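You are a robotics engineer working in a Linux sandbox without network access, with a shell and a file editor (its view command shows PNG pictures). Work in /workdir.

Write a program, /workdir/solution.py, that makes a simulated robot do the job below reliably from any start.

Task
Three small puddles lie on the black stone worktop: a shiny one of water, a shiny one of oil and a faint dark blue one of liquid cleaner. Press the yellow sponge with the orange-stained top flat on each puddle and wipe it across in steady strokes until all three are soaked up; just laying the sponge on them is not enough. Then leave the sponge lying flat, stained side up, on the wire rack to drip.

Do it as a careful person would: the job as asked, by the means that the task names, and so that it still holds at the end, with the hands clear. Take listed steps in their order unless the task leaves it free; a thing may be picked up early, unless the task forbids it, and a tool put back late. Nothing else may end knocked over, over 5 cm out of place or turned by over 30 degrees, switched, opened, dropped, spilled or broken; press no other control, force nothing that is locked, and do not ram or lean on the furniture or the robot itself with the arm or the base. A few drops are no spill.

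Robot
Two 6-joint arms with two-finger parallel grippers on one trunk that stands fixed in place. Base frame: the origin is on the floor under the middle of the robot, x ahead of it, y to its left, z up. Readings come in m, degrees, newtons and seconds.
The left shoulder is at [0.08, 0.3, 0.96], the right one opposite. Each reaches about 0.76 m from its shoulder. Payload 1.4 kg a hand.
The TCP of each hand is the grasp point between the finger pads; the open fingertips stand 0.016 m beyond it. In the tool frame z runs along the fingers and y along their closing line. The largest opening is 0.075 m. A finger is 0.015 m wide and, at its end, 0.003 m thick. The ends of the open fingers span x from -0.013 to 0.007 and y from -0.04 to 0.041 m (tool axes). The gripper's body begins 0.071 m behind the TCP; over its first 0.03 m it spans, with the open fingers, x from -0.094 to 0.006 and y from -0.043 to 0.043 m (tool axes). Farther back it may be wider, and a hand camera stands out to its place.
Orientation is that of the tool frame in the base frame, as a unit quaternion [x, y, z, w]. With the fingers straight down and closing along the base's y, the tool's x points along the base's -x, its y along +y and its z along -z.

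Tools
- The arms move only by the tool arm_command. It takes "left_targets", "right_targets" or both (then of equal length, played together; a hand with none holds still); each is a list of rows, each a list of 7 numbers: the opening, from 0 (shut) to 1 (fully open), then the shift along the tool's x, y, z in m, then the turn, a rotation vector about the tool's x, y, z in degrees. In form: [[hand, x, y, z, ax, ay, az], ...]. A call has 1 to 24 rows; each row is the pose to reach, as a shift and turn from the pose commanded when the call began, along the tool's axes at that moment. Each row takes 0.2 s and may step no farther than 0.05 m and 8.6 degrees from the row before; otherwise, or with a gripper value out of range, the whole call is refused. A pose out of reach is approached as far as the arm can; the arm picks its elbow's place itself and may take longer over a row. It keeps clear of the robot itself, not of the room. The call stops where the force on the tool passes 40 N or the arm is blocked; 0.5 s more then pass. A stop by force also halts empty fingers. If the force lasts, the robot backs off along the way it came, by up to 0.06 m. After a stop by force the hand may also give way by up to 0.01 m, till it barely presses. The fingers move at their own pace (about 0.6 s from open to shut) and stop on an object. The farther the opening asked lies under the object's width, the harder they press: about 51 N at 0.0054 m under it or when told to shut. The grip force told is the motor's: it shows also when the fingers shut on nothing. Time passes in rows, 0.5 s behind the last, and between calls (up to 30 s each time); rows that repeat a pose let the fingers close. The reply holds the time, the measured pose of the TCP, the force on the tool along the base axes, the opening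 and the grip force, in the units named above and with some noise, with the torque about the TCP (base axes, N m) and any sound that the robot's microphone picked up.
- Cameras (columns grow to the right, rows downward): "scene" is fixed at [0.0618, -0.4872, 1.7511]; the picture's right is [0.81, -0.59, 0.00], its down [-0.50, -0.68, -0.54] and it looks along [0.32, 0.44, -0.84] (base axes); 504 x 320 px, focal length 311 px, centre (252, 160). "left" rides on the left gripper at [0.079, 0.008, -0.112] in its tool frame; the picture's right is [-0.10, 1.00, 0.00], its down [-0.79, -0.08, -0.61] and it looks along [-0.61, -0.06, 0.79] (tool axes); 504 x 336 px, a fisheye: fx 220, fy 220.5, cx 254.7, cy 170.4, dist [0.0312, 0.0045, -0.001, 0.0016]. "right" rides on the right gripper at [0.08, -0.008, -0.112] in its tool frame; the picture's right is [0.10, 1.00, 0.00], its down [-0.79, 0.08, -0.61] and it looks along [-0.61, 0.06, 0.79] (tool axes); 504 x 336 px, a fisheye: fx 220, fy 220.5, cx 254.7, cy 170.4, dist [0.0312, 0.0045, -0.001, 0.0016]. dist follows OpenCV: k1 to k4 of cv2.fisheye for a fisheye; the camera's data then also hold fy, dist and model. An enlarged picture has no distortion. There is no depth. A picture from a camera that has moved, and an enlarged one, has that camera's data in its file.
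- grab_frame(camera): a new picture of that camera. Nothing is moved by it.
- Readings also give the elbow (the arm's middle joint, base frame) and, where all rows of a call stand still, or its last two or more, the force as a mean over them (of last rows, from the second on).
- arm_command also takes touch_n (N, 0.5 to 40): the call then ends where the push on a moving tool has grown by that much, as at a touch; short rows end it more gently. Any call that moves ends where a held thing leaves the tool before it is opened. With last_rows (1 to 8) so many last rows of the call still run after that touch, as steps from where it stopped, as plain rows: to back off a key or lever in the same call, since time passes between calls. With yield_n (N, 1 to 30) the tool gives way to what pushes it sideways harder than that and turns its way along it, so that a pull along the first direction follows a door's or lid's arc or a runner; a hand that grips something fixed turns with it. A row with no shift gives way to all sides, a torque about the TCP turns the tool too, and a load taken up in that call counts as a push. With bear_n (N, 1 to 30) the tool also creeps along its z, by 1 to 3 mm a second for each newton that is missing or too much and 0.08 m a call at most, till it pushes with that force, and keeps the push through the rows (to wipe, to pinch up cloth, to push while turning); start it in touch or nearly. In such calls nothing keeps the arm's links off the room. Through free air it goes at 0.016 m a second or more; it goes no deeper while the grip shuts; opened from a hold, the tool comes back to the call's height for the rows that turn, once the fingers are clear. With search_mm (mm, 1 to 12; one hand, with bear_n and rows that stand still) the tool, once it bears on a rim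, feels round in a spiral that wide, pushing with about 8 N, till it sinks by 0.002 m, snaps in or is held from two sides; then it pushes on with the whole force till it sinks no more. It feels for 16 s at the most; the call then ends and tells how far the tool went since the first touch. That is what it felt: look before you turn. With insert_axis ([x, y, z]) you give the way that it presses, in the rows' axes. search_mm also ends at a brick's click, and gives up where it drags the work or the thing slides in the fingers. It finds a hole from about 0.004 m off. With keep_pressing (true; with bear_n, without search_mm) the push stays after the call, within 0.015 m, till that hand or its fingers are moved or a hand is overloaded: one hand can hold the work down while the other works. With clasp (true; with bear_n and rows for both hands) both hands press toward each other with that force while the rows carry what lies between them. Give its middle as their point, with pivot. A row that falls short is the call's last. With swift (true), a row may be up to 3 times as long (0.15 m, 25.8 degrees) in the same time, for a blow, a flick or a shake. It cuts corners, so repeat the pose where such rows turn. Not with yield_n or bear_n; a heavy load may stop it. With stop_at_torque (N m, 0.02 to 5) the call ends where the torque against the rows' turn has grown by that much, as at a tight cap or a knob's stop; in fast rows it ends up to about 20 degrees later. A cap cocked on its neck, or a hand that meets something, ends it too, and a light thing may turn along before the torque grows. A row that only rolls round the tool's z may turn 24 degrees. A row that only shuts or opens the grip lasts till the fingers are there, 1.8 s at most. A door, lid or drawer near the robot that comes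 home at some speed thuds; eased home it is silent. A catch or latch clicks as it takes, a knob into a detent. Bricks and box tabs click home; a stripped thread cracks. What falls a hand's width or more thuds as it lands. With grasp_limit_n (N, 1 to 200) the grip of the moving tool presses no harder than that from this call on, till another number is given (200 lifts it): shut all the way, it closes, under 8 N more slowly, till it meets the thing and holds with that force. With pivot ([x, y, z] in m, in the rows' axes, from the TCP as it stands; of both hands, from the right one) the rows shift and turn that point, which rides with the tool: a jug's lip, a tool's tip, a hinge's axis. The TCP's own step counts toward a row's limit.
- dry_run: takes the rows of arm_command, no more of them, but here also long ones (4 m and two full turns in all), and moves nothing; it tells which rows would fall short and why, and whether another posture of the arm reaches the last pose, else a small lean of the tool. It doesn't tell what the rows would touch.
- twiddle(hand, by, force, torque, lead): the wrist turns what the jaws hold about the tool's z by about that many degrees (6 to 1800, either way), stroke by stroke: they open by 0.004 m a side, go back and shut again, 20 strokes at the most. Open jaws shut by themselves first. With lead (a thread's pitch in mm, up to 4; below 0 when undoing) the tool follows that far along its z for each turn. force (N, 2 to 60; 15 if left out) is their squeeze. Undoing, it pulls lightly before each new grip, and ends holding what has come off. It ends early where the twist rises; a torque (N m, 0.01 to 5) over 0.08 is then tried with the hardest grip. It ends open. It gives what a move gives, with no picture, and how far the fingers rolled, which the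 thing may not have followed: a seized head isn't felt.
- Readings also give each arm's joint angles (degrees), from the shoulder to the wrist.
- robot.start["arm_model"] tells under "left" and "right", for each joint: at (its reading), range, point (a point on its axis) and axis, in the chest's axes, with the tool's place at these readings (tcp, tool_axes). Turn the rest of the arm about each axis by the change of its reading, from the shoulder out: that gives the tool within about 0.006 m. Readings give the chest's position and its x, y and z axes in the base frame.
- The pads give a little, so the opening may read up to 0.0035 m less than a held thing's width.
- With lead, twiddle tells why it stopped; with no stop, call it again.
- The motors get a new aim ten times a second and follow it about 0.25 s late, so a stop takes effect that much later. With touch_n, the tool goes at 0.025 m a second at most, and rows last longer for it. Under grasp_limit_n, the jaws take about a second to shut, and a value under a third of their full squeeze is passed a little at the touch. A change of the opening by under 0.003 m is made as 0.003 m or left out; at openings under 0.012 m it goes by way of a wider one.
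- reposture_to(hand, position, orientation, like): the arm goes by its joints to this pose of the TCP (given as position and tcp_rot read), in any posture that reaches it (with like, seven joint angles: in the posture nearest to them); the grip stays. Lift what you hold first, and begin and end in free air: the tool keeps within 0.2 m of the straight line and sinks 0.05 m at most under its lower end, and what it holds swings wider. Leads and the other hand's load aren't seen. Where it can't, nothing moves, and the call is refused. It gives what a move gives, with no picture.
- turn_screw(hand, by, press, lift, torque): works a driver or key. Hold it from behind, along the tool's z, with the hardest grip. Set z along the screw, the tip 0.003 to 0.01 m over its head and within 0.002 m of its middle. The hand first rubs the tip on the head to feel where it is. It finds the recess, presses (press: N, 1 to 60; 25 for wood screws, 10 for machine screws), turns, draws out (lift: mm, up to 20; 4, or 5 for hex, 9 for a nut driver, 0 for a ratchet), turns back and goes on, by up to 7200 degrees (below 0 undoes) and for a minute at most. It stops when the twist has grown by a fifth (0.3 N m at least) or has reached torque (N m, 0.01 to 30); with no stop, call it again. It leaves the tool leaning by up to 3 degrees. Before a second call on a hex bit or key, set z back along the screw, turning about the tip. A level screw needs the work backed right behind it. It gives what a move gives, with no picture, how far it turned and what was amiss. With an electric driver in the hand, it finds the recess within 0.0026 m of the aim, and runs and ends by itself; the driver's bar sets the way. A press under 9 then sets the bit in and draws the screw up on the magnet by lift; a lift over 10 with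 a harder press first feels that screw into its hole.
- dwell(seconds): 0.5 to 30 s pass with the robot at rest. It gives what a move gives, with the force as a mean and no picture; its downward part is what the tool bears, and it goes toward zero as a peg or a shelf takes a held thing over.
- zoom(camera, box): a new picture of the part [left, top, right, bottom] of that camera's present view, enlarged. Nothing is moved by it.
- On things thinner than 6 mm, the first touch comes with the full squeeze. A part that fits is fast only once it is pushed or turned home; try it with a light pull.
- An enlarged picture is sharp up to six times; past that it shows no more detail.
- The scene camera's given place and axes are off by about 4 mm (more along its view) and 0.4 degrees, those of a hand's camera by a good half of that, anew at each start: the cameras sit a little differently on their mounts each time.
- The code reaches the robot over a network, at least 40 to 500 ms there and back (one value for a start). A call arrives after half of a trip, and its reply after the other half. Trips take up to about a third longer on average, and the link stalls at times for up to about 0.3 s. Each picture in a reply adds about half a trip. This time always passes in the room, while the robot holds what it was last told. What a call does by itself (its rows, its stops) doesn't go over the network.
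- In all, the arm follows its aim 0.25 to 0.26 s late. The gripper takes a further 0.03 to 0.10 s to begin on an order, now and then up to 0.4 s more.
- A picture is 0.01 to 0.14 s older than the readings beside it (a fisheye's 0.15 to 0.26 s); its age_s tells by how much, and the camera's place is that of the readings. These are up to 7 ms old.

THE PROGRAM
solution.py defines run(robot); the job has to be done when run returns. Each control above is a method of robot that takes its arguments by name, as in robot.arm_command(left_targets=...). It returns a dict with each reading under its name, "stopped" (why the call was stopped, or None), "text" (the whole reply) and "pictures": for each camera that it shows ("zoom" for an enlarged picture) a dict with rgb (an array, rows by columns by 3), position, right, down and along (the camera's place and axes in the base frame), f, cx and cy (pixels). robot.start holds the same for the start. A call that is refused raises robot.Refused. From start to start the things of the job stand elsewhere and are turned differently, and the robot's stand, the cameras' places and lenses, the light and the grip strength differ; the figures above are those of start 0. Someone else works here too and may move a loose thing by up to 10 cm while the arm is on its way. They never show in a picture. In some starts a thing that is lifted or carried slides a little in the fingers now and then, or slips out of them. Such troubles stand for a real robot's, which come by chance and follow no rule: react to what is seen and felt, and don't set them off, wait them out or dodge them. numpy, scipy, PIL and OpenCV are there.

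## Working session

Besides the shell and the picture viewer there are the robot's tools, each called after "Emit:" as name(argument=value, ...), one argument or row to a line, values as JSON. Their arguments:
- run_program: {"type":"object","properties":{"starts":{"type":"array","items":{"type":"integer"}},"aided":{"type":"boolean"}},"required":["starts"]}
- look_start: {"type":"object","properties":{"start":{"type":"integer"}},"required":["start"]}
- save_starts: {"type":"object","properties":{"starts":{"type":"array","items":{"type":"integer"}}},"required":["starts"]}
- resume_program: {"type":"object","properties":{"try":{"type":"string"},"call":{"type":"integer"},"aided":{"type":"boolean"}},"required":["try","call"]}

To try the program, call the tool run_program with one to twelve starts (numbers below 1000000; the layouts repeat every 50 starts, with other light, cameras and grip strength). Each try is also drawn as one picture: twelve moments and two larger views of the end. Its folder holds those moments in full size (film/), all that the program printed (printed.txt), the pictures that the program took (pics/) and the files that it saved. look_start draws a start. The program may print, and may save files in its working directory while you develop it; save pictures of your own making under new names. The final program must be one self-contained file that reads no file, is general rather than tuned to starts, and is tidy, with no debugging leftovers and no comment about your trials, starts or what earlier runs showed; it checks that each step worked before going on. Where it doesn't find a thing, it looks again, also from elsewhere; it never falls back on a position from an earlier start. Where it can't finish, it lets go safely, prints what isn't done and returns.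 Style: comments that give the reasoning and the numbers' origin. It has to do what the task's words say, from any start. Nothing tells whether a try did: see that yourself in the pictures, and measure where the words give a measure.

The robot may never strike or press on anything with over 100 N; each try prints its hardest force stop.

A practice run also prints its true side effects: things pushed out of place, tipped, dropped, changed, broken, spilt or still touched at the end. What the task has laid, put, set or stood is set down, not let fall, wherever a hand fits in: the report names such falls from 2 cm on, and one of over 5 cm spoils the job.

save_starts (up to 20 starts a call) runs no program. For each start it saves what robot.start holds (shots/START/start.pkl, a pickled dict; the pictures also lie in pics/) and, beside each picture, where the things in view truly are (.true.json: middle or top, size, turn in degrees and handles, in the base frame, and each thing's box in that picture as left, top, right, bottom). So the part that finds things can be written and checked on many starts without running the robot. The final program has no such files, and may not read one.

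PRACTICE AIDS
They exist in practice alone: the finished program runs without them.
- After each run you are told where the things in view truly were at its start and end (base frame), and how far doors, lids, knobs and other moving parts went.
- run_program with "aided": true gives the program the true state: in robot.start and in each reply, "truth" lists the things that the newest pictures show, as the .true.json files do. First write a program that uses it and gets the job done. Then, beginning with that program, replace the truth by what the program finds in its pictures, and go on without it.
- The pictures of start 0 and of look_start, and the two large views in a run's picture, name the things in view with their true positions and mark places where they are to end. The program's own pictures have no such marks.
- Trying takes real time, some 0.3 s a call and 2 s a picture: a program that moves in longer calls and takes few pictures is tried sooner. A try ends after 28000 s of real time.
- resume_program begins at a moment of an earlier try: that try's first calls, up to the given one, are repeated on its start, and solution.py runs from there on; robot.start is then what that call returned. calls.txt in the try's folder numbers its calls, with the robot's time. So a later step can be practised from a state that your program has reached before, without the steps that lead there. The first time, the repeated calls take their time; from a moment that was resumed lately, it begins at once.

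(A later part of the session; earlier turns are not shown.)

```bash
cd /workdir/dev; cat parts/a_base.py; cat t_ent.py
```

```text
"""Wipes three puddles off a worktop with a sponge and leaves the sponge on the wire rack.

1. Find the rack, the sponge and the puddles. A puddle counts where two cameras agree on it.
2. Take the sponge by its long sides, guided by the hand's camera. If the arm can't take it
   where it lies, first bring it nearer.
3. Press it down and draw it over each puddle in straight, overlapping strokes.
4. Put it aside, look at the worktop again and wipe up whatever is left.
5. Lay it on the middle of the rack with the nearer arm, stand back and check how it lies.

Lengths are in metres and angles in degrees, in the base frame unless said otherwise.
A heading is a turn about the vertical from the base's x; the sponge's is that of its long axis.
"""

import contextlib
import itertools

import cv2
import numpy as np
from scipy import ndimage
from scipy.optimize import least_squares, minimize
from scipy.spatial.transform import Rotation

# Measured sizes of the things; where they stand is found anew in the pictures.
TABLE = 0.900                             # height of the worktop
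SPONGE = np.array([0.094, 0.064, 0.034])  # length, width, thickness
RACK = np.array([0.38, 0.26, 0.018])      # length, width, height

# From the robot's description: the gripper's widest opening, and its fingertips in the tool's axes.
OPENING = 0.075
FINGERTIP = np.array([-0.003, 0.0, 0.016])

HOLDING = 3.0  # N of grip force, half of what the squeezed foam gives; with less, the fingers are empty
UP = np.array([0.0, 0.0, 1.0])


class Setback(Exception):
    """A step didn't work: let go, look again and try anew."""


class GiveUp(Exception):
    """Trying anew won't help."""


# ---------------------------------------------------------------- geometry


def turn(axis, degrees):
    return Rotation.from_euler(axis, degrees, degrees=True).as_matrix()


def spin(vector):
    return Rotation.from_rotvec(vector, degrees=True).as_matrix()


def spin_of(rot):
    return Rotation.from_matrix(rot).as_rotvec(degrees=True)


def unit(heading):
    return turn("z", heading)[:, 0]


def heading_of(rot):
    """Heading of the sponge or of the tool, read from the y axis, which both keep about level."""
    return np.degrees(np.arctan2(-rot[0, 1], rot[1, 1]))


def folded(heading, to, period=180):
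    """Of the headings that are alike for a symmetric thing, the one nearest to `to`."""
    return (heading - to + period / 2) % period - period / 2 + to


def tool_rotation(heading, tilt):
    """Fingers tilted from straight down towards the heading, closing across it."""
    return turn("z", heading) @ turn("y", -tilt) @ np.diag([-1.0, 1.0, -1.0])


def box_corners(centre, half, heading=0):
    signs = np.array(list(itertools.product((-1, 1), repeat=3)))
    return centre + (signs * half) @ turn("z", heading).T


def sponge_corners(centre, heading):
    return box_corners(centre, SPONGE / 2, heading)


def project(picture, points):
    """Pixel (column, row) of each point, in a plain or a fisheye picture."""
    ray = np.asarray(points, float) - picture["position"]
    x, y, z = ray @ picture["right"], ray @ picture["down"], ray @ picture["along"]
    if picture.get("model") == "fisheye":
        r = np.hypot(x, y) + 1e-12
        theta = np.arctan2(r, z)
        scale = theta * (1 + sum(k * theta ** (2 * i + 2) for i, k in enumerate(picture["dist"]))) / r
    else:
        scale = 1 / np.maximum(z, 1e-3)
    fy = picture.get("fy", picture["f"])
    return np.stack([picture["cx"] + picture["f"] * x * scale, picture["cy"] + fy * y * scale], -1)


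def along_ray(picture, points, height):
    """Where the camera's rays through the points meet a level plane."""
    ray = points - picture["position"]
    return picture["position"] + ray * (height - picture["position"][2]) / ray[..., 2:]


# ---------------------------------------------------------------- the arms


class Linkage:
    """An arm's geometry, from the robot's own model, to tell beforehand what the arm can reach.

    The first joint swings a plane in which shoulder, elbow and wrist bend; the last two joints
    yaw and roll the tool. The model lists seven joints, of which the third stays at zero.
    """

    def __init__(self, start, hand):
        model = start["arm_model"][hand]
        point = np.array(model["point"]) + start["chest position"]
        axis = np.array(model["axis"])
        self.range = np.array(model["range"])[[1, 3, 4, 5, 6]]
        self.base = point[0] * [1, 1, 0]
        self.shoulder_out = np.linalg.norm((point[1] - point[0])[:2])
        self.shoulder_z = point[1][2]
        upper, fore = point[3] - point[1], point[4] - point[3]
        self.upper, self.fore = np.linalg.norm(upper), np.linalg.norm(fore)
        self.elbow_zero = model["at"][3] - np.degrees(np.arccos(upper @ fore / self.upper / self.fore))
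        wrist = point[6] + axis[6] * ((point[5] - point[6]) @ axis[6])
        self.wrist_link = np.linalg.norm(wrist - point[4])
        self.wrist_in_tool = np.array(model["tool_axes"]) @ (wrist - model["tcp"] - start["chest position"])

    def solve(self, pos, rot):
        """How far the arm is from full stretch at this pose, and its joint angles from the shoulder on."""
        wrist = pos + rot @ self.wrist_in_tool
        out = (wrist - self.base) * [1, 1, 0]
        radius = np.linalg.norm(out)
        out /= radius
        side, z = np.cross(UP, out), rot[:, 2]
        yaw = np.arcsin(np.clip(z @ side, -1, 1))
        pitch = np.arctan2(z @ out, -z[2])
        r = radius - self.wrist_link * np.sin(pitch) - self.shoulder_out
        h = wrist[2] + self.wrist_link * np.cos(pitch) - self.shoulder_z
        span = np.hypot(r, h)
        bend = np.arccos(np.clip((span**2 - self.upper**2 - self.fore**2) / (2 * self.upper * self.fore), -1, 1))
        shoulder = np.arctan2(r, h) - np.arctan2(self.fore * np.sin(bend), self.upper + self.fore * np.cos(bend))
        level = side - z * (z @ side)
        roll = np.arctan2(np.cross(level, rot[:, 1]) @ z, level @ rot[:, 1])
        shoulder, elbow = np.degrees(shoulder), np.degrees(bend) + self.elbow_zero
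        joints = [shoulder, elbow, 180 - np.degrees(pitch) - shoulder - elbow, 90 - np.degrees(yaw), np.degrees(roll)]
        return self.upper + self.fore - span, np.array(joints)

    def spare(self, pos, rot):
        """Reach left over at this pose; a degree from a joint's limit counts as 2 mm."""
        slack, joints = self.solve(pos, rot)
        return min(slack, 0.002 * np.min(np.minimum(joints - self.range[:, 0], self.range[:, 1] - joints)))


class Arm:
    """One arm, moved by poses in the base frame. `pos` and `rot` are as read, `aim_*` as commanded."""

    def __init__(self, robot, hand):
        self.robot, self.hand = robot, hand
        self.linkage = Linkage(robot.start, hand)
        self.outward = 1 if hand == "left" else -1
        self.opening = 1.0
        self.camera_offset = 0.0  # how far the camera sees its own fingers off to the side
        self.drift = np.zeros(3)  # how far this hand sees things from where the scene camera does
        self.last_drift = np.zeros(3)  # the same at the last look, even if that wasn't believed
        self.read(robot.start)
        self.aim_pos, self.aim_rot = self.pos, self.rot

    def read(self, reply):
        self.reply = reply; self.force = np.array(reply[self.hand + "_wrist_force"]); self.width = reply[self.hand + "_grip_width"]  # DEV
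        self.pos = np.array(reply[self.hand + "_position"])
        self.rot = Rotation.from_quat(reply[self.hand + "_tcp_rot"]).as_matrix()
        self.grip_force = reply[self.hand + "_gripper_force"]

    def bearing(self, pos):
        x, y, _ = pos - self.linkage.base
        return np.degrees(np.arctan2(y, x))

    def steps_through(self, poses, speed):
        """Poses for rows of 0.2 s along straight lines; 7 degrees a row stays under the limit of 8.6."""
        steps = []
        last_pos, last_rot = self.aim_pos, self.aim_rot
        for pos, rot in poses:
            # Stay 4 mm short of full stretch: beyond it the commanded pose would be unknown, and
            # close to it the joints' friction reads as a force that stops the arm.
            pos = pos - unit(self.bearing(pos)) * max(0, 0.004 - self.linkage.solve(pos, rot)[0])
            shift, twist = pos - last_pos, spin_of(last_rot.T @ rot)
            count = int(np.ceil(max(np.linalg.norm(shift) / (0.2 * speed), np.linalg.norm(twist) / 7, 1e-6)))
            steps += [(last_pos + shift * k, last_rot @ spin(twist * k)) for k in np.linspace(0, 1, count + 1)[1:]]
            last_pos, last_rot = pos, rot
        return steps

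    def follow(self, poses, speed=0.2, settle=0, **options):
        """Goes through the poses and rests for `settle` rows. False if the robot reports its load lost."""
        steps = self.steps_through(poses, speed)
        steps += [steps[-1] if steps else (self.aim_pos, self.aim_rot)] * settle
        for first in range(0, len(steps), 24):  # a call takes 24 rows at most
            chunk = steps[first:first + 24]
            rows = [np.r_[self.opening, self.aim_rot.T @ (pos - self.aim_pos), spin_of(self.aim_rot.T @ rot)].tolist()
                    for pos, rot in chunk]
            reply = self.robot.arm_command(**{self.hand + "_targets": rows}, **options)
            self.read(reply)
            self.aim_pos, self.aim_rot = chunk[-1]
            show(self)  # DEV
            if "out of reach" in reply["text"]: log("SHORT", [l for l in reply["text"].splitlines() if "out of reach" in l])  # DEV
            # Falling short isn't reported as a stop. With a degree counted as 4 mm, the soft joints
            # alone leave the tool up to 25 mm off its aim, and up to 10 cm while it presses and drags.
            gap = np.linalg.norm(self.pos - self.aim_pos) + 0.004 * np.linalg.norm(spin_of(self.rot.T @ self.aim_rot))
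            fell_short = poses and "out of reach" in reply["text"] and gap > (0.12 if "bear_n" in options else 0.03)
            if reply["stopped"] or fell_short:
                self.aim_pos, self.aim_rot = self.pos, self.rot
                if "left the tool" in (reply["stopped"] or ""):
                    return False
                raise Setback(f"the {self.hand} arm " + ("fell short" if fell_short else "ran into something"))
        return True

    def move(self, pos, rot=None, **options):
        self.follow([(pos, self.aim_rot if rot is None else rot)], **options)

    def set_opening(self, width):
        self.opening = width / OPENING
        self.follow([], settle=3)  # 0.6 s, the fingers' time for their whole way

    def holds(self):
        """Whether the fingers press on something. A grip that has just given way gets a second to close again."""
        if self.grip_force < HOLDING:
            self.follow([], settle=5)
        return self.grip_force >= HOLDING

    def hold_height(self, height, tries=4):
        """Goes by the height read, since the joints' friction leaves the tool up to 15 mm off its aim."""
        for _ in range(tries):
            if abs(height - self.pos[2]) > 0.005:
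                self.move(self.aim_pos + (height - self.pos[2]) * UP, speed=0.08)

    def swing_to(self, bearing):
        """Swings round the shoulder, drawn in and 14 cm up, clear of the worktop and of the other arm."""
        now = self.bearing(self.aim_pos)
        bearings = np.linspace(now, bearing, 2 + int(abs(bearing - now) / 25))
        self.follow([(self.linkage.base + 0.28 * unit(b) + (TABLE + 0.14) * UP, tool_rotation(b, 12))
                     for b in bearings], speed=0.22)

    def stand_back(self):
        """Rises straight up from the worktop, then swings aside, out of the scene camera's way."""
        if self.pos[2] < TABLE + 0.09:
            self.hold_height(TABLE + 0.10)
        if abs(self.bearing(self.aim_pos) - 70 * self.outward) > 1:
            self.swing_to(70 * self.outward)
            # In free air, more than friction's share means that a call that fell short left the aim unknown.
            if np.linalg.norm(self.pos - self.aim_pos) > 0.022:
                log("RESYNC")  # DEV
                self.aim_pos = self.pos
from replay import *
fin=[]
for d in runs(sys.argv[1]):
    L=open(d+'/log.txt').read().splitlines()
    for i,l in enumerate(L):
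        if l=='entered':
            s=[]; k=i-1
            while L[k].startswith('  end'):
                v=eval(re.findall(r'\[.*?\]',L[k])[1]); o=eval(re.search(r'off=(\[.*?\])',L[k-1])[1]); z=eval(re.search(r'p=(\[.*?\])',L[k-1])[1])[2]
                s.insert(0,(round(1000*v[0]),round(1000*v[2]),o[2],round(1000*z)-o[2]-900)); k-=2
            j=next(n for n,x in enumerate(s) if x[0]>=s[-1][0]-8); s=s[j:]
            fin.append((s[-1][1],len(s)-1))
            if len(s)>4 or not -5<s[-1][1]<3: print(d[-12:],L[i-2][2],[x[1:] for x in s],L[i+2][:22] if i+2<len(L) else '')
f=np.array(fin); print(len(f),np.bincount(f[:,1]),np.percentile(f[:,0],[0,1,5,50,95,99,100]))
```

```bash
cd /workdir/dev; cat parts/f_grip.py
```

```text
# ---------------------------------------------------------------- with the sponge in hand

# The TCP's place in the sponge's axes. The fingers' slanted ends then hold it at its middle and
# stay 6 mm above its underside, so that only foam touches the stone.
GRIP = np.array([-0.005, 0.0, 0.009])
GRIP_WIDTH = 0.034  # squeezed to half its width, the foam gives 6 to 11 N and its ends stay flat
# The tool's tilt: more of it reaches farther, but past 46 the hand's camera comes too near the worktop.
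TILTS = range(34, 47, 2)
# The sponge is carried low, so that it falls little if it slips: this far above the worktop or
# the rack, which allows for its ends drooping by 6 mm and for the arm's height straying by 10.
OVER_TABLE, OVER_RACK = 0.018, 0.024
DROOP = 0.006
HOVER = 0.09  # from this far behind the sponge and 6 cm up, the hand's camera sees all of it
PRESS = 3.0  # N; enough to flatten the foam on the stone, while the drag stays within what the grip holds


def grip_pose(centre, axes, tilt, short=0):
    """The tool's pose on a sponge with these axes, so far short of its middle; it leans sideways with the sponge."""
    heading, _, roll = Rotation.from_matrix(axes).as_euler("ZYX", degrees=True)
    return centre + axes @ (GRIP - [short, 0, 0]), turn("z", heading) @ turn("x", roll) @ tool_rotation(0, tilt)


def see_end(arm, centre, rot):
    """The sponge's centre as the hand's camera sees it now, near the one given."""
    offset = arm.camera_offset * arm.rot[:, 1]
    return fit_end(Look(arm.robot, arm.hand).whole, centre + offset, rot) - offset


def see_sponge(arm, centre, axes):
    """Centre and axes of the sponge as a hand hovering behind it sees them, and the share of its outline that fits."""
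    look = Look(arm.robot, arm.hand)
    if arm.opening == 1:
        arm.camera_offset = finger_offset(look.whole, arm.pos, arm.rot)
    # The enlarged picture is the sharper one, but is exposed for the dark stone, which can wash the sponge out.
    pictures = [look.whole, *look.close_up(centre, [0.08, 0.08, 0.035])]
    fits = [fit_sponge(picture, mask, centre, axes, [0.02, 0.02, 0.015, 4, 4, 8])
            for picture in pictures if (mask := sponge_mask(picture, centre)) is not None]
    log("  shares", [round(fit[2], 2) for fit in fits])  # DEV
    seen, axes, share = max(fits, key=lambda fit: fit[2], default=(centre, axes, 0))
    return seen - arm.camera_offset * arm.rot[:, 1], axes, share


def withdraw(arm):
    """Takes the fingers off the sponge and back to where they hover behind it.

    A finger that rubs on the way can lift the sponge with it. So they first rise clear of it, slowly
    and straight up, since on a slanted way the joints' friction pulls them aside.
    """
    arm.move(np.r_[arm.aim_pos[:2], arm.pos[2] + SPONGE[2] + 0.025], speed=0.03)  # 15 mm of it may go to friction
    arm.move(arm.aim_pos + 0.01 * UP - HOVER * unit(heading_of(arm.rot)), speed=0.08, settle=2)


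def release(arm):
    """Lets go of the sponge and looks whether it stays behind; if not, brings it down from where it hangs."""
    held = arm.grip_force >= HOLDING
    arm.set_opening(OPENING)
    low, axes = arm.pos, turn("z", heading_of(arm.rot))
    withdraw(arm)
    log("released", held, truth_now(arm.robot))  # DEV
    # Even with wires behind it, two thirds of a lying sponge's outline fit; of a hanging one's, under half do.
    if held and see_sponge(arm, low - axes @ GRIP, axes)[2] < 0.6:
        log("CLINGS")  # DEV
        arm.hold_height(low[2], tries=2)
        withdraw(arm)


class Grip:
    """The sponge in a hand.

    The arm's readings are off by millimetres and degrees, and so is the scene camera. The pose read
    at the grip, with the sponge at a place known from that camera, ties the two together.
    """

    def __init__(self, arm, scene, centre, heading):
        self.arm, self.scene = arm, scene
        self.place = centre, heading
        self.shift = arm.pos - centre - turn("z", heading) @ GRIP
        self.rot = scene.rack.resting(centre, heading)[1].T @ arm.aim_rot
        self.first_seen = self.last_seen = self.axes = None
        # How far the soft joints leave the tool behind its aim (shift, turn) under the drag of a stroke
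        # towards the robot and of one to the right. These are first guesses; each stroke measures it anew.
        self.give = [(np.array([0.028, 0.008, 0]), np.array([2, -7, -1])),
                     (np.array([0.016, 0.022, 0]), np.array([3, -5, 2]))]

    def close(self, seen, axes):
        """Shuts the fingers and notes, in the tool's axes, how the sponge sits in them."""
        arm = self.arm
        arm.set_opening(GRIP_WIDTH)
        log("gripped", arm.width, arm.grip_force, self.shift)  # DEV
        if not arm.holds():
            raise Setback("the fingers shut on nothing")
        self.first_seen = self.last_seen = arm.rot.T @ (see_end(arm, seen, axes) - arm.pos)
        self.axes = arm.rot.T @ axes

    def pose(self, centre, heading):
        """The tool's pose that has the sponge level at this place."""
        return centre + turn("z", heading) @ GRIP + self.shift, turn("z", heading) @ self.rot

    def check(self):
        """Looks whether the sponge has slid in the fingers; returns how much lower than usual it hangs."""
        arm = self.arm
        if not arm.holds():
            raise Setback("the sponge slipped out")
        self.last_seen = arm.rot.T @ (see_end(arm, arm.pos + arm.rot @ self.last_seen, arm.rot @ self.axes) - arm.pos)
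        slid = self.axes.T @ (self.last_seen - self.first_seen)
        log("slid", slid, STRENGTH[-3:])  # DEV
        if np.linalg.norm(slid) > 0.02:  # by then the fingers hold only its rim
            raise Setback("the sponge slid in the fingers")
        return max(0, -slid[2] - DROOP)

    def carry(self, poses, **options):
        """Foam that relaxes in the fingers can read as a lost load too; the grip and the camera tell which it is."""
        for _ in range(3):
            if self.arm.follow(poses, **options) and self.arm.grip_force >= HOLDING:
                return
            log("flicker")  # DEV
            self.check()
            poses = poses[-1:]
        raise Setback("the sponge keeps slipping")

    def carry_to(self, centre, heading):
        """Carries the sponge in stages, short ones near the light rack, with height and grip checked for each."""
        origin, old_heading = self.place

        def stages(length):
            shares = np.linspace(0, 1, 2 + int(np.linalg.norm(centre - origin) / length))
            return [(origin + (centre - origin) * k, old_heading + (heading - old_heading) * k) for k in shares]

        rack, arm = self.scene.rack, self.arm
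        crosses = any(rack.overlap(*place) > -0.003 for place in stages(0.02))
        for place in stages(0.05 if crosses else 0.12)[1:]:
            high = crosses and max(rack.overlap(*self.place), rack.overlap(*place)) > -0.03
            height = TABLE + (RACK[2] + OVER_RACK if high else OVER_TABLE) + SPONGE[2] / 2 + GRIP[2] + self.shift[2]
            if arm.pos[2] < height - 0.01:  # the camera tells how far the sponge hangs only once it is lifted
                arm.hold_height(height)
            arm.hold_height(height + self.check())
            pos, rot = self.pose(*place)
            self.carry([(np.r_[pos[:2], arm.aim_pos[2]], rot)], speed=0.1)
            self.place = place

    def lower(self):
        """Brings the sponge down where it is, till it rests on what lies under it."""
        height, _ = self.scene.rack.resting(*self.place)
        # It may touch down 1 cm early; further tries would only press the fingertips on what is under it.
        self.arm.hold_height(height + GRIP[2] + self.shift[2] - 0.002, tries=2)

    def stroke(self, start, end, heading):
        """Presses the sponge down at `start`, draws it to `end` at a steady pace and lifts it."""
        arm = self.arm
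        self.carry_to(start, heading)
        self.lower()
        pos, rot = self.pose(start, heading)
        press = {"bear_n": PRESS, "insert_axis": (rot.T @ -UP).tolist()}
        self.carry([], settle=4, **press)
        # The aim leads by what the joints give, so that the sponge stays flat and keeps to its lane.
        way = np.argmax(np.abs(end - start))
        lag, twist = self.give[way]
        lead, eased = np.r_[pos[:2], arm.aim_pos[2]] - lag, spin(-twist) @ rot
        # Drawn towards the robot, it slews at least 4 mm farther to the right than the readings show.
        draw = end - start + [0, 0.004 * (way == 0), 0]
        speed = (np.linalg.norm(lag) + np.linalg.norm(draw)) / 4.4  # 22 rows: one call, with no halt
        self.carry([(lead, eased), (lead + draw, eased)], speed=speed, **press)
        self.place = end, heading
        self.give[way] = (np.clip(arm.pos - arm.aim_pos, -0.04, 0.04) * [1, 1, 0],
                          np.clip(spin_of(arm.rot @ arm.aim_rot.T), -9, 9))
        pos, rot = self.pose(end, heading)
        log("stroked", start, end, arm.pos - pos)  # DEV
        if np.linalg.norm(arm.pos - pos) > 0.03:  # half the sponge's width
            raise Setback("the sponge didn't get across")
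        # Pressing has lowered the robot's own aim by some 25 mm, which the lift has to make up for.
        self.carry([(np.r_[pos[:2], arm.aim_pos[2] + 0.025 + OVER_TABLE], rot)], speed=0.08)
        arm.hold_height(pos[2] + OVER_TABLE)
        # So take the aim from the reading again: after a rise, friction holds the tool about 8 mm under it.
        arm.aim_pos = arm.pos + 0.008 * UP


def plan_strokes(wet, bare, rack, front):
    """Strokes (start, end, heading) of the sponge's middle that cover each set of wet points twice.

    They begin on dry stone beyond a puddle and are drawn towards the robot, because the soft arm pulls
    more steadily than it pushes. The second pass reaches wider and takes up what the first pushed aside.
    """
    heading = np.clip(folded(rack.heading, 0, 90), -10, 10)  # along the rack, to get close to it
    axes = turn("z", heading)
    half_length, half_width, half_height = SPONGE / 2
    boxes = sorted((((points @ axes).min(0), (points @ axes).max(0)) for points in wet), key=lambda box: -box[1][0])
    # Other things may stand beyond the points known to be `bare`, so the sponge's far end stays within
    # 2 cm of those. Its middle stays within 2 cm of the `front`, up to which the worktop is known to reach.
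    farthest, nearest = (bare @ axes)[:, 0].max() + 0.02 - half_length, front - 0.02

    def stroke(start, end):
        return axes @ [*start, TABLE + half_height], axes @ [*end, TABLE + half_height], heading

    def lanes(start, end, right, left):
        span = sorted((right + half_width, left - half_width))
        # A puddle may come within 15 mm of the rack, so the lanes may come within 3, about their own error.
        free = [y for y in np.arange(span[0], span[1] + 0.001, 0.001)
                if clears(rack, stroke((start, y), (end, y)), 0.003)]
        # At 4 cm apart the lanes overlap by a third. They go from left to right, away from the
        # rack, so that they squeeze no liquid under its rim, where the sponge can't follow.
        spaced = np.linspace(free[-1], free[0], 1 + int(np.ceil((free[-1] - free[0]) / 0.04))) if free else []
        return [stroke((start, y), (end, y)) for y in spaced]

    first_pass, second_pass = [], []
    for (near, right, _), (far, left, _) in boxes:
        start = far + half_length + 0.003
        if start <= farthest:
            first_pass += lanes(start, max(nearest, near + 0.015), right - 0.015, left + 0.015)
        else:
            # With no room beyond it, sweep the puddle from its left; that pushes some liquid 2 cm on.
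            middle = (near + far) / 2
            first_pass.append(stroke((middle, left + half_width + 0.004), (middle, right + half_width - 0.005)))
            start, right = farthest, right - 0.02
        end = min(start - 0.04, max(nearest, min(near - 0.01, start - 0.1)))  # 10 cm or more, where there is room
        second_pass += lanes(start, end, right - 0.028, left + 0.028)
    return first_pass + second_pass


def clears(rack, stroke, gap):
    start, end, heading = stroke
    return max(rack.overlap(start, heading), rack.overlap(end, heading)) < -gap
```

```bash
cd /workdir/dev; python t_ent.py 059 060 2>&1 | tail -80
```

```text
059_start469 r [(15, 6, 37), (-5, -5, 29), (3, -2, 33), (2, 0, 31), (0, 0, 29)] towing 0.047 5.8
36 [ 0  6 15 14  1] [-3.   -3.   -2.25  0.    2.    2.    2.  ]
```

```bash
cd /workdir/dev; grep -n "def runs" -A12 replay.py; for r in 050 051 052 053 054 055 056 057 058 059 060; do python t_ent.py $r 2>&1 | tail -8; done
```

```text
13:def runs(a): return sorted(g for x in a.split(',') for g in glob.glob(f'../runs/{x}*'))
14-def looks(d):
15-    """(scene tiles, scene frame, sponge zoom, [hand zoom pairs]) for every survey"""
16-    P=[p for p in pics(d) if p[0]>0]; out=[]
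17-    code=''.join({'zoom':'z','scene':'s'}.get(p[1],'h') for p in P)
18-    old=int(os.path.basename(d)[:3])<25
19-    for m in re.finditer(r'(z{5,6})s*(s)(z)s*((?:hzz)*)' if old else r'(s)(z{5,6}?)s?(z)((?:hzz)*|$)(?!z)',code):
20-        t,s=(1,2) if old else (2,1)
21-        out.append(([p[2] for p in P[m.start(t):m.end(t)]],P[m.start(s)][2],P[m.start(3)][2],[[P[k+1][2],P[k+2][2]] for k in range(m.start(4),m.end(4),3)]))
22-    return out
23-class FakeLook:
24-    def __init__(s,whole,close): s.whole=LP(whole); s.close=LP(close)
25-    def close_up(s,c,h): return [s.close]
Traceback (most recent call last):
  File "/workdir/dev/t_ent.py", line 4, in <module>
    L=open(d+'/log.txt').read().splitlines()
      ~~~~^^^^^^^^^^^^^^
FileNotFoundError: [Errno 2] No such file or directory: '../runs/050_start412/log.txt'
Traceback (most recent call last):
  File "/workdir/dev/t_ent.py", line 4, in <module>
    L=open(d+'/log.txt').read().splitlines()
      ~~~~^^^^^^^^^^^^^^
FileNotFoundError: [Errno 2] No such file or directory: '../runs/051_start412/log.txt'
Traceback (most recent call last):
  File "/workdir/dev/t_ent.py", line 4, in <module>
    L=open(d+'/log.txt').read().splitlines()
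      ~~~~^^^^^^^^^^^^^^
FileNotFoundError: [Errno 2] No such file or directory: '../runs/052_start412/log.txt'
Traceback (most recent call last):
  File "/workdir/dev/t_ent.py", line 4, in <module>
    L=open(d+'/log.txt').read().splitlines()
      ~~~~^^^^^^^^^^^^^^
FileNotFoundError: [Errno 2] No such file or directory: '../runs/053_start412/log.txt'
Traceback (most recent call last):
  File "/workdir/dev/t_ent.py", line 14, in <module>
    f=np.array(fin); print(len(f),np.bincount(f[:,1]),np.percentile(f[:,0],[0,1,5,50,95,99,100]))
                                              ~^^^^^
IndexError: too many indices for array: array is 1-dimensional, but 2 were indexed
Traceback (most recent call last):
  File "/workdir/dev/t_ent.py", line 14, in <module>
    f=np.array(fin); print(len(f),np.bincount(f[:,1]),np.percentile(f[:,0],[0,1,5,50,95,99,100]))
                                              ~^^^^^
IndexError: too many indices for array: array is 1-dimensional, but 2 were indexed
Traceback (most recent call last):
  File "/workdir/dev/t_ent.py", line 14, in <module>
    f=np.array(fin); print(len(f),np.bincount(f[:,1]),np.percentile(f[:,0],[0,1,5,50,95,99,100]))
                                              ~^^^^^
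IndexError: too many indices for array: array is 1-dimensional, but 2 were indexed
Traceback (most recent call last):
  File "/workdir/dev/t_ent.py", line 14, in <module>
    f=np.array(fin); print(len(f),np.bincount(f[:,1]),np.percentile(f[:,0],[0,1,5,50,95,99,100]))
                                              ~^^^^^
IndexError: too many indices for array: array is 1-dimensional, but 2 were indexed
Traceback (most recent call last):
  File "/workdir/dev/t_ent.py", line 14, in <module>
    f=np.array(fin); print(len(f),np.bincount(f[:,1]),np.percentile(f[:,0],[0,1,5,50,95,99,100]))
                                              ~^^^^^
IndexError: too many indices for array: array is 1-dimensional, but 2 were indexed
059_start469 r [(15, 6, 37), (-5, -5, 29), (3, -2, 33), (2, 0, 31), (0, 0, 29)] towing 0.047 5.8
36 [ 0  6 15 14  1] [-3.   -3.   -2.25  0.    2.    2.    2.  ]
060_start509 l [(17, 5, 46), (-8, -11, 37), (9, -3, 46), (-8, -10, 36), (3, -7, 44), (5, -3, 42), (-8, -11, 37)] gripped 0.0354 9.4 [-0
060_start518 r [(15, 4, 44), (6, 5, 35), (-6, -2, 29), (2, 1, 35), (2, 3, 33), (3, 6, 30), (-2, 3, 28)] gripped 0.0355 9.1 [-0
060_start520 l [(12, 3, 50), (-9, -10, 41), (19, 10, 50), (-8, -9, 42), (15, 6, 50), (-10, -10, 41), (14, 6, 49)] gripped 0.0328 3.5 [-0
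060_start535 l [(17, 3, 51), (-9, -14, 42), (17, 3, 51), (-4, -9, 41), (7, -3, 47), (1, -2, 40)] gripped 0.0325 8.4 [0.
060_start542 r [(15, 4, 52), (5, 3, 42), (2, 4, 38), (2, 6, 36), (0, 6, 34)] gripped 0.0359 8.1 [-0
39 [ 0  1 20 13  1  1  3] [-8.   -6.48 -3.1   0.    2.    9.44 14.  ]
```

```bash
cd /workdir/dev; for s in 520 535 509; do echo == $s; grep -n -B22 "^entered" ../runs/060_start$s/log.txt | tail -48 | cut -c1-220 | grep -v "^.*shares" | tail -26; done
```

```text
== 520
435-  l t=462.9 p=[0.466, -0.174, 0.955] off=[0, -1, 6] rot=[-1, 0, 0] tilt=45 hd=-27 F=[-3.1, 3.5, -0.9] w=0.0749 gf=0.0
436-  end [0.001, -0.0014, -0.0036] [0.0005, 0.0002, 0.0142] [0.099, 0.059, 0.064]
437:entered
--
464-  l t=492.2 p=[0.249, 0.096, 1.04] off=[-2, 2, 0] rot=[0, 0, 0] tilt=12 hd=-47 F=[0.5, 0.3, -0.1] w=0.0749 gf=0.0
465-  l t=494.5 p=[0.403, -0.068, 0.988] off=[0, 3, 2] rot=[0, 0, 0] tilt=42 hd=-27 F=[-3.4, 7.0, -2.5] w=0.0749 gf=0.2
467-hand fit [-0.0033, -0.0185, 0.018] [-2.9062, -1.0952, 2.2532] 0.9667 -0.0002 [-0.0055, -0.0187, 0.015]
468-  l t=496.9 p=[0.397, -0.09, 0.961] off=[0, 3, 5] rot=[0, 0, 0] tilt=42 hd=-25 F=[-1.2, 1.9, 0.9] w=0.0749 gf=0.1
469-  end [-0.0021, -0.0008, -0.0021] [-0.0897, 0.0008, 0.0205] [0.059, 0.033, 0.05]
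470-  l t=498.6 p=[0.404, -0.095, 0.951] off=[-3, 3, 1] rot=[0, 1, 0] tilt=41 hd=-25 F=[-2.8, 4.5, -1.4] w=0.0749 gf=0.1
471-  end [-0.0001, 0.001, -0.0032] [-0.0839, -0.0024, 0.0118] [0.065, 0.035, 0.057]
472-  l t=500.3 p=[0.422, -0.102, 0.956] off=[-2, 1, 3] rot=[0, 0, 0] tilt=42 hd=-24 F=[-3.5, 5.0, -1.3] w=0.0749 gf=0.1
473-  end [-0.0007, 0.0012, -0.0032] [-0.0632, -0.0017, 0.0166] [0.071, 0.037, 0.054]
474-  l t=502.0 p=[0.44, -0.11, 0.955] off=[-2, 0, 3] rot=[0, 0, 0] tilt=42 hd=-24 F=[-4.5, 4.7, -1.9] w=0.0749 gf=0.0
475-  end [-0.0001, 0.0008, -0.0037] [-0.044, -0.0006, 0.0159] [0.076, 0.044, 0.059]
476-  l t=503.9 p=[0.461, -0.119, 0.955] off=[-1, 0, 3] rot=[0, 0, 0] tilt=42 hd=-25 F=[-5.4, 5.3, -2.4] w=0.0749 gf=0.1
477-  end [-0.0001, 0.0005, -0.0042] [-0.0217, 0.0006, 0.0154] [0.081, 0.048, 0.062]
478-  l t=505.8 p=[0.481, -0.129, 0.956] off=[-1, -1, 4] rot=[0, 0, 0] tilt=42 hd=-25 F=[-6.4, 6.4, -1.9] w=0.0749 gf=0.0
479-  end [-0.0001, 0.0, -0.0047] [0.0005, -0.0003, 0.0166] [0.084, 0.065, 0.063]
480-  l t=507.3 p=[0.48, -0.128, 0.942] off=[-2, 0, -1] rot=[0, 0, 0] tilt=42 hd=-24 F=[2.1, -3.7, 0.7] w=0.0749 gf=0.1
481-  end [0.0002, 0.0004, -0.0046] [-0.0008, 0.0007, 0.0025] [0.093, 0.061, 0.073]
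482-  l t=508.8 p=[0.481, -0.129, 0.941] off=[-1, 0, 1] rot=[0, 0, 0] tilt=42 hd=-24 F=[2.1, -3.2, 2.2] w=0.0749 gf=0.0
483-  end [0.0002, -0.0001, -0.0053] [0.0002, 0.0005, 0.0026] [0.093, 0.062, 0.074]
484-  l t=510.3 p=[0.481, -0.129, 0.939] off=[0, 0, 1] rot=[0, 0, 0] tilt=42 hd=-25 F=[1.3, -2.2, 1.8] w=0.0749 gf=0.1
485-  end [0.0002, -0.0001, -0.0053] [0.0001, 0.0007, 0.0001] [0.111, 0.06, 0.076]
486:entered
== 535
318-  end [0.0005, -0.0036, 0.0002] [0.0, 0.0, 0.0015] [0.122, 0.07, 0.068]
319:entered
--
346-  l t=397.4 p=[0.37, -0.158, 0.954] off=[-1, 4, 1] rot=[0, -1, 0] tilt=44 hd=-44 F=[-4.2, 4.9, -1.5] w=0.075 gf=0.0
347-  end [-0.0014, 0.0013, -0.0022] [-0.0761, -0.0019, 0.0162] [0.119, 0.034, 0.065]
348-  l t=399.1 p=[0.377, -0.166, 0.954] off=[-3, 2, 1] rot=[0, -1, 0] tilt=44 hd=-44 F=[-4.2, 5.4, -1.4] w=0.075 gf=0.0
349-  end [-0.0001, 0.0028, -0.0027] [-0.0673, -0.0044, 0.0159] [0.138, 0.043, 0.073]
350-  l t=400.6 p=[0.38, -0.163, 0.954] off=[-3, 1, 1] rot=[0, 0, 0] tilt=44 hd=-44 F=[-1.9, 1.9, -0.1] w=0.075 gf=0.0
351-  end [-0.0001, 0.0028, -0.0025] [-0.0666, -0.0004, 0.0157] [0.135, 0.041, 0.066]
352-  l t=402.4 p=[0.396, -0.179, 0.953] off=[-3, 1, 2] rot=[0, 0, 0] tilt=44 hd=-44 F=[-4.7, 4.7, -0.7] w=0.075 gf=0.1
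353-  end [-0.0007, 0.0027, -0.0028] [-0.0435, -0.0004, 0.0159] [0.139, 0.047, 0.074]
354-  l t=404.3 p=[0.411, -0.193, 0.952] off=[-4, 1, 1] rot=[0, 0, 0] tilt=44 hd=-44 F=[-5.3, 5.6, -1.8] w=0.075 gf=0.0
355-  end [-0.0007, 0.0029, -0.0028] [-0.0229, -0.0003, 0.0148] [0.155, 0.061, 0.07]
356-  l t=406.1 p=[0.428, -0.208, 0.954] off=[-3, 0, 3] rot=[0, 0, 0] tilt=45 hd=-44 F=[-5.0, 6.5, -2.4] w=0.075 gf=0.1
357-  end [0.0001, 0.0029, -0.0029] [-0.0012, 0.0006, 0.0166] [0.167, 0.08, 0.074]
358-  l t=407.6 p=[0.426, -0.205, 0.928] off=[-4, 3, -14] rot=[1, 1, 0] tilt=43 hd=-44 F=[3.1, -4.7, -0.2] w=0.075 gf=0.0
359-  end [0.0005, 0.0042, -0.0027] [-0.0044, 0.0008, -0.0092] [0.19, 0.06, 0.094]
360-  l t=409.1 p=[0.428, -0.208, 0.954] off=[-1, 0, 3] rot=[0, -1, 0] tilt=45 hd=-44 F=[-2.7, 5.4, -0.3] w=0.075 gf=0.1
361-  end [0.0005, 0.003, -0.0032] [-0.0011, 0.0002, 0.017] [0.172, 0.082, 0.08]
362-  l t=410.5 p=[0.426, -0.205, 0.932] off=[-3, 3, -9] rot=[1, 0, 0] tilt=43 hd=-43 F=[2.4, -4.9, 0.0] w=0.075 gf=0.1
363-  end [0.0008, 0.0033, -0.0031] [-0.0047, 0.0013, -0.0044] [0.194, 0.068, 0.094]
364-  l t=412.0 p=[0.427, -0.208, 0.944] off=[-1, 2, -3] rot=[0, 0, 0] tilt=44 hd=-44 F=[-1.4, 4.0, -0.8] w=0.075 gf=0.0
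365-  end [0.0005, 0.0025, -0.0032] [-0.0022, 0.0006, 0.0067] [0.184, 0.073, 0.079]
366-  l t=413.4 p=[0.427, -0.208, 0.938] off=[-1, 2, -2] rot=[0, 0, 0] tilt=44 hd=-44 F=[1.9, -3.6, 1.0] w=0.075 gf=0.1
367-  end [0.0005, 0.002, -0.0032] [-0.0019, 0.0006, 0.0008] [0.182, 0.069, 0.09]
368:entered
== 509
309-  end [0.0045, 0.0031, 0.0001] [0.0003, 0.0008, 0.0003] [0.089, 0.066, 0.066]
310:entered
--
354-  l t=445.2 p=[0.403, -0.14, 0.952] off=[-3, -1, 1] rot=[0, 0, 0] tilt=44 hd=-46 F=[-2.6, 5.4, -1.1] w=0.075 gf=0.0
355-  end [-0.0008, -0.0011, -0.0018] [-0.0778, -0.0007, 0.0158] [0.121, 0.038, 0.063]
356-  l t=447.2 p=[0.412, -0.15, 0.951] off=[-3, -3, 1] rot=[0, 0, 0] tilt=44 hd=-45 F=[-3.4, 4.9, -1.6] w=0.075 gf=0.1
357-  end [-0.0001, 0.0, -0.0022] [-0.0654, -0.0024, 0.016] [0.116, 0.04, 0.071]
358-  l t=449.4 p=[0.426, -0.164, 0.951] off=[-5, -3, 2] rot=[0, 0, 0] tilt=45 hd=-45 F=[-5.2, 5.4, -1.4] w=0.075 gf=0.1
359-  end [0.0004, 0.0021, -0.0026] [-0.0455, -0.0043, 0.0161] [0.123, 0.05, 0.076]
360-  l t=451.5 p=[0.446, -0.178, 0.95] off=[-4, -3, 3] rot=[0, -1, 0] tilt=45 hd=-45 F=[-5.7, 5.8, -2.1] w=0.075 gf=0.1
361-  end [0.0009, 0.0027, -0.003] [-0.0219, -0.0003, 0.016] [0.139, 0.066, 0.079]
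362-  l t=453.5 p=[0.46, -0.19, 0.951] off=[-4, -4, 5] rot=[0, -1, 0] tilt=45 hd=-45 F=[-5.6, 4.9, -1.7] w=0.075 gf=0.1
363-  end [0.0012, 0.0031, -0.0029] [-0.0042, 0.0001, 0.0168] [0.144, 0.067, 0.076]
364-  l t=455.3 p=[0.458, -0.188, 0.926] off=[-5, -2, -11] rot=[1, 1, 0] tilt=43 hd=-45 F=[3.5, -4.8, 0.6] w=0.075 gf=0.1
365-  end [0.0009, 0.003, -0.0026] [-0.0063, 0.0008, -0.0083] [0.173, 0.059, 0.081]
366-  l t=457.1 p=[0.458, -0.189, 0.943] off=[-4, -3, -3] rot=[0, 0, 0] tilt=44 hd=-45 F=[-3.4, 2.2, -0.9] w=0.075 gf=0.1
367-  end [0.0016, 0.0026, -0.0031] [-0.006, 0.0005, 0.0089] [0.151, 0.073, 0.088]
368-  l t=458.9 p=[0.458, -0.189, 0.926] off=[-4, -2, -10] rot=[1, 0, 0] tilt=43 hd=-45 F=[5.4, -7.0, 1.3] w=0.075 gf=0.2
369-  end [0.0012, 0.0026, -0.0026] [-0.0057, 0.0008, -0.0083] [0.165, 0.065, 0.08]
370-  l t=460.6 p=[0.457, -0.189, 0.937] off=[-4, -2, -7] rot=[1, 0, 0] tilt=43 hd=-45 F=[-1.2, 1.3, -1.8] w=0.075 gf=0.1
371-  end [0.0012, 0.0018, -0.0026] [-0.0066, 0.0007, 0.0031] [0.163, 0.063, 0.087]
372-  l t=462.5 p=[0.458, -0.19, 0.939] off=[-3, -2, -3] rot=[0, 0, 0] tilt=44 hd=-45 F=[0.7, -0.4, 0.2] w=0.075 gf=0.1
373-  end [0.0009, 0.0017, -0.0027] [-0.0051, 0.0008, 0.0048] [0.167, 0.062, 0.086]
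374-  l t=464.3 p=[0.456, -0.189, 0.926] off=[-4, -1, -11] rot=[1, 1, 0] tilt=43 hd=-45 F=[5.0, -7.2, 1.6] w=0.075 gf=0.1
375-  end [0.0005, 0.0011, -0.0029] [-0.0058, 0.0008, -0.0081] [0.171, 0.057, 0.077]
376:entered
```

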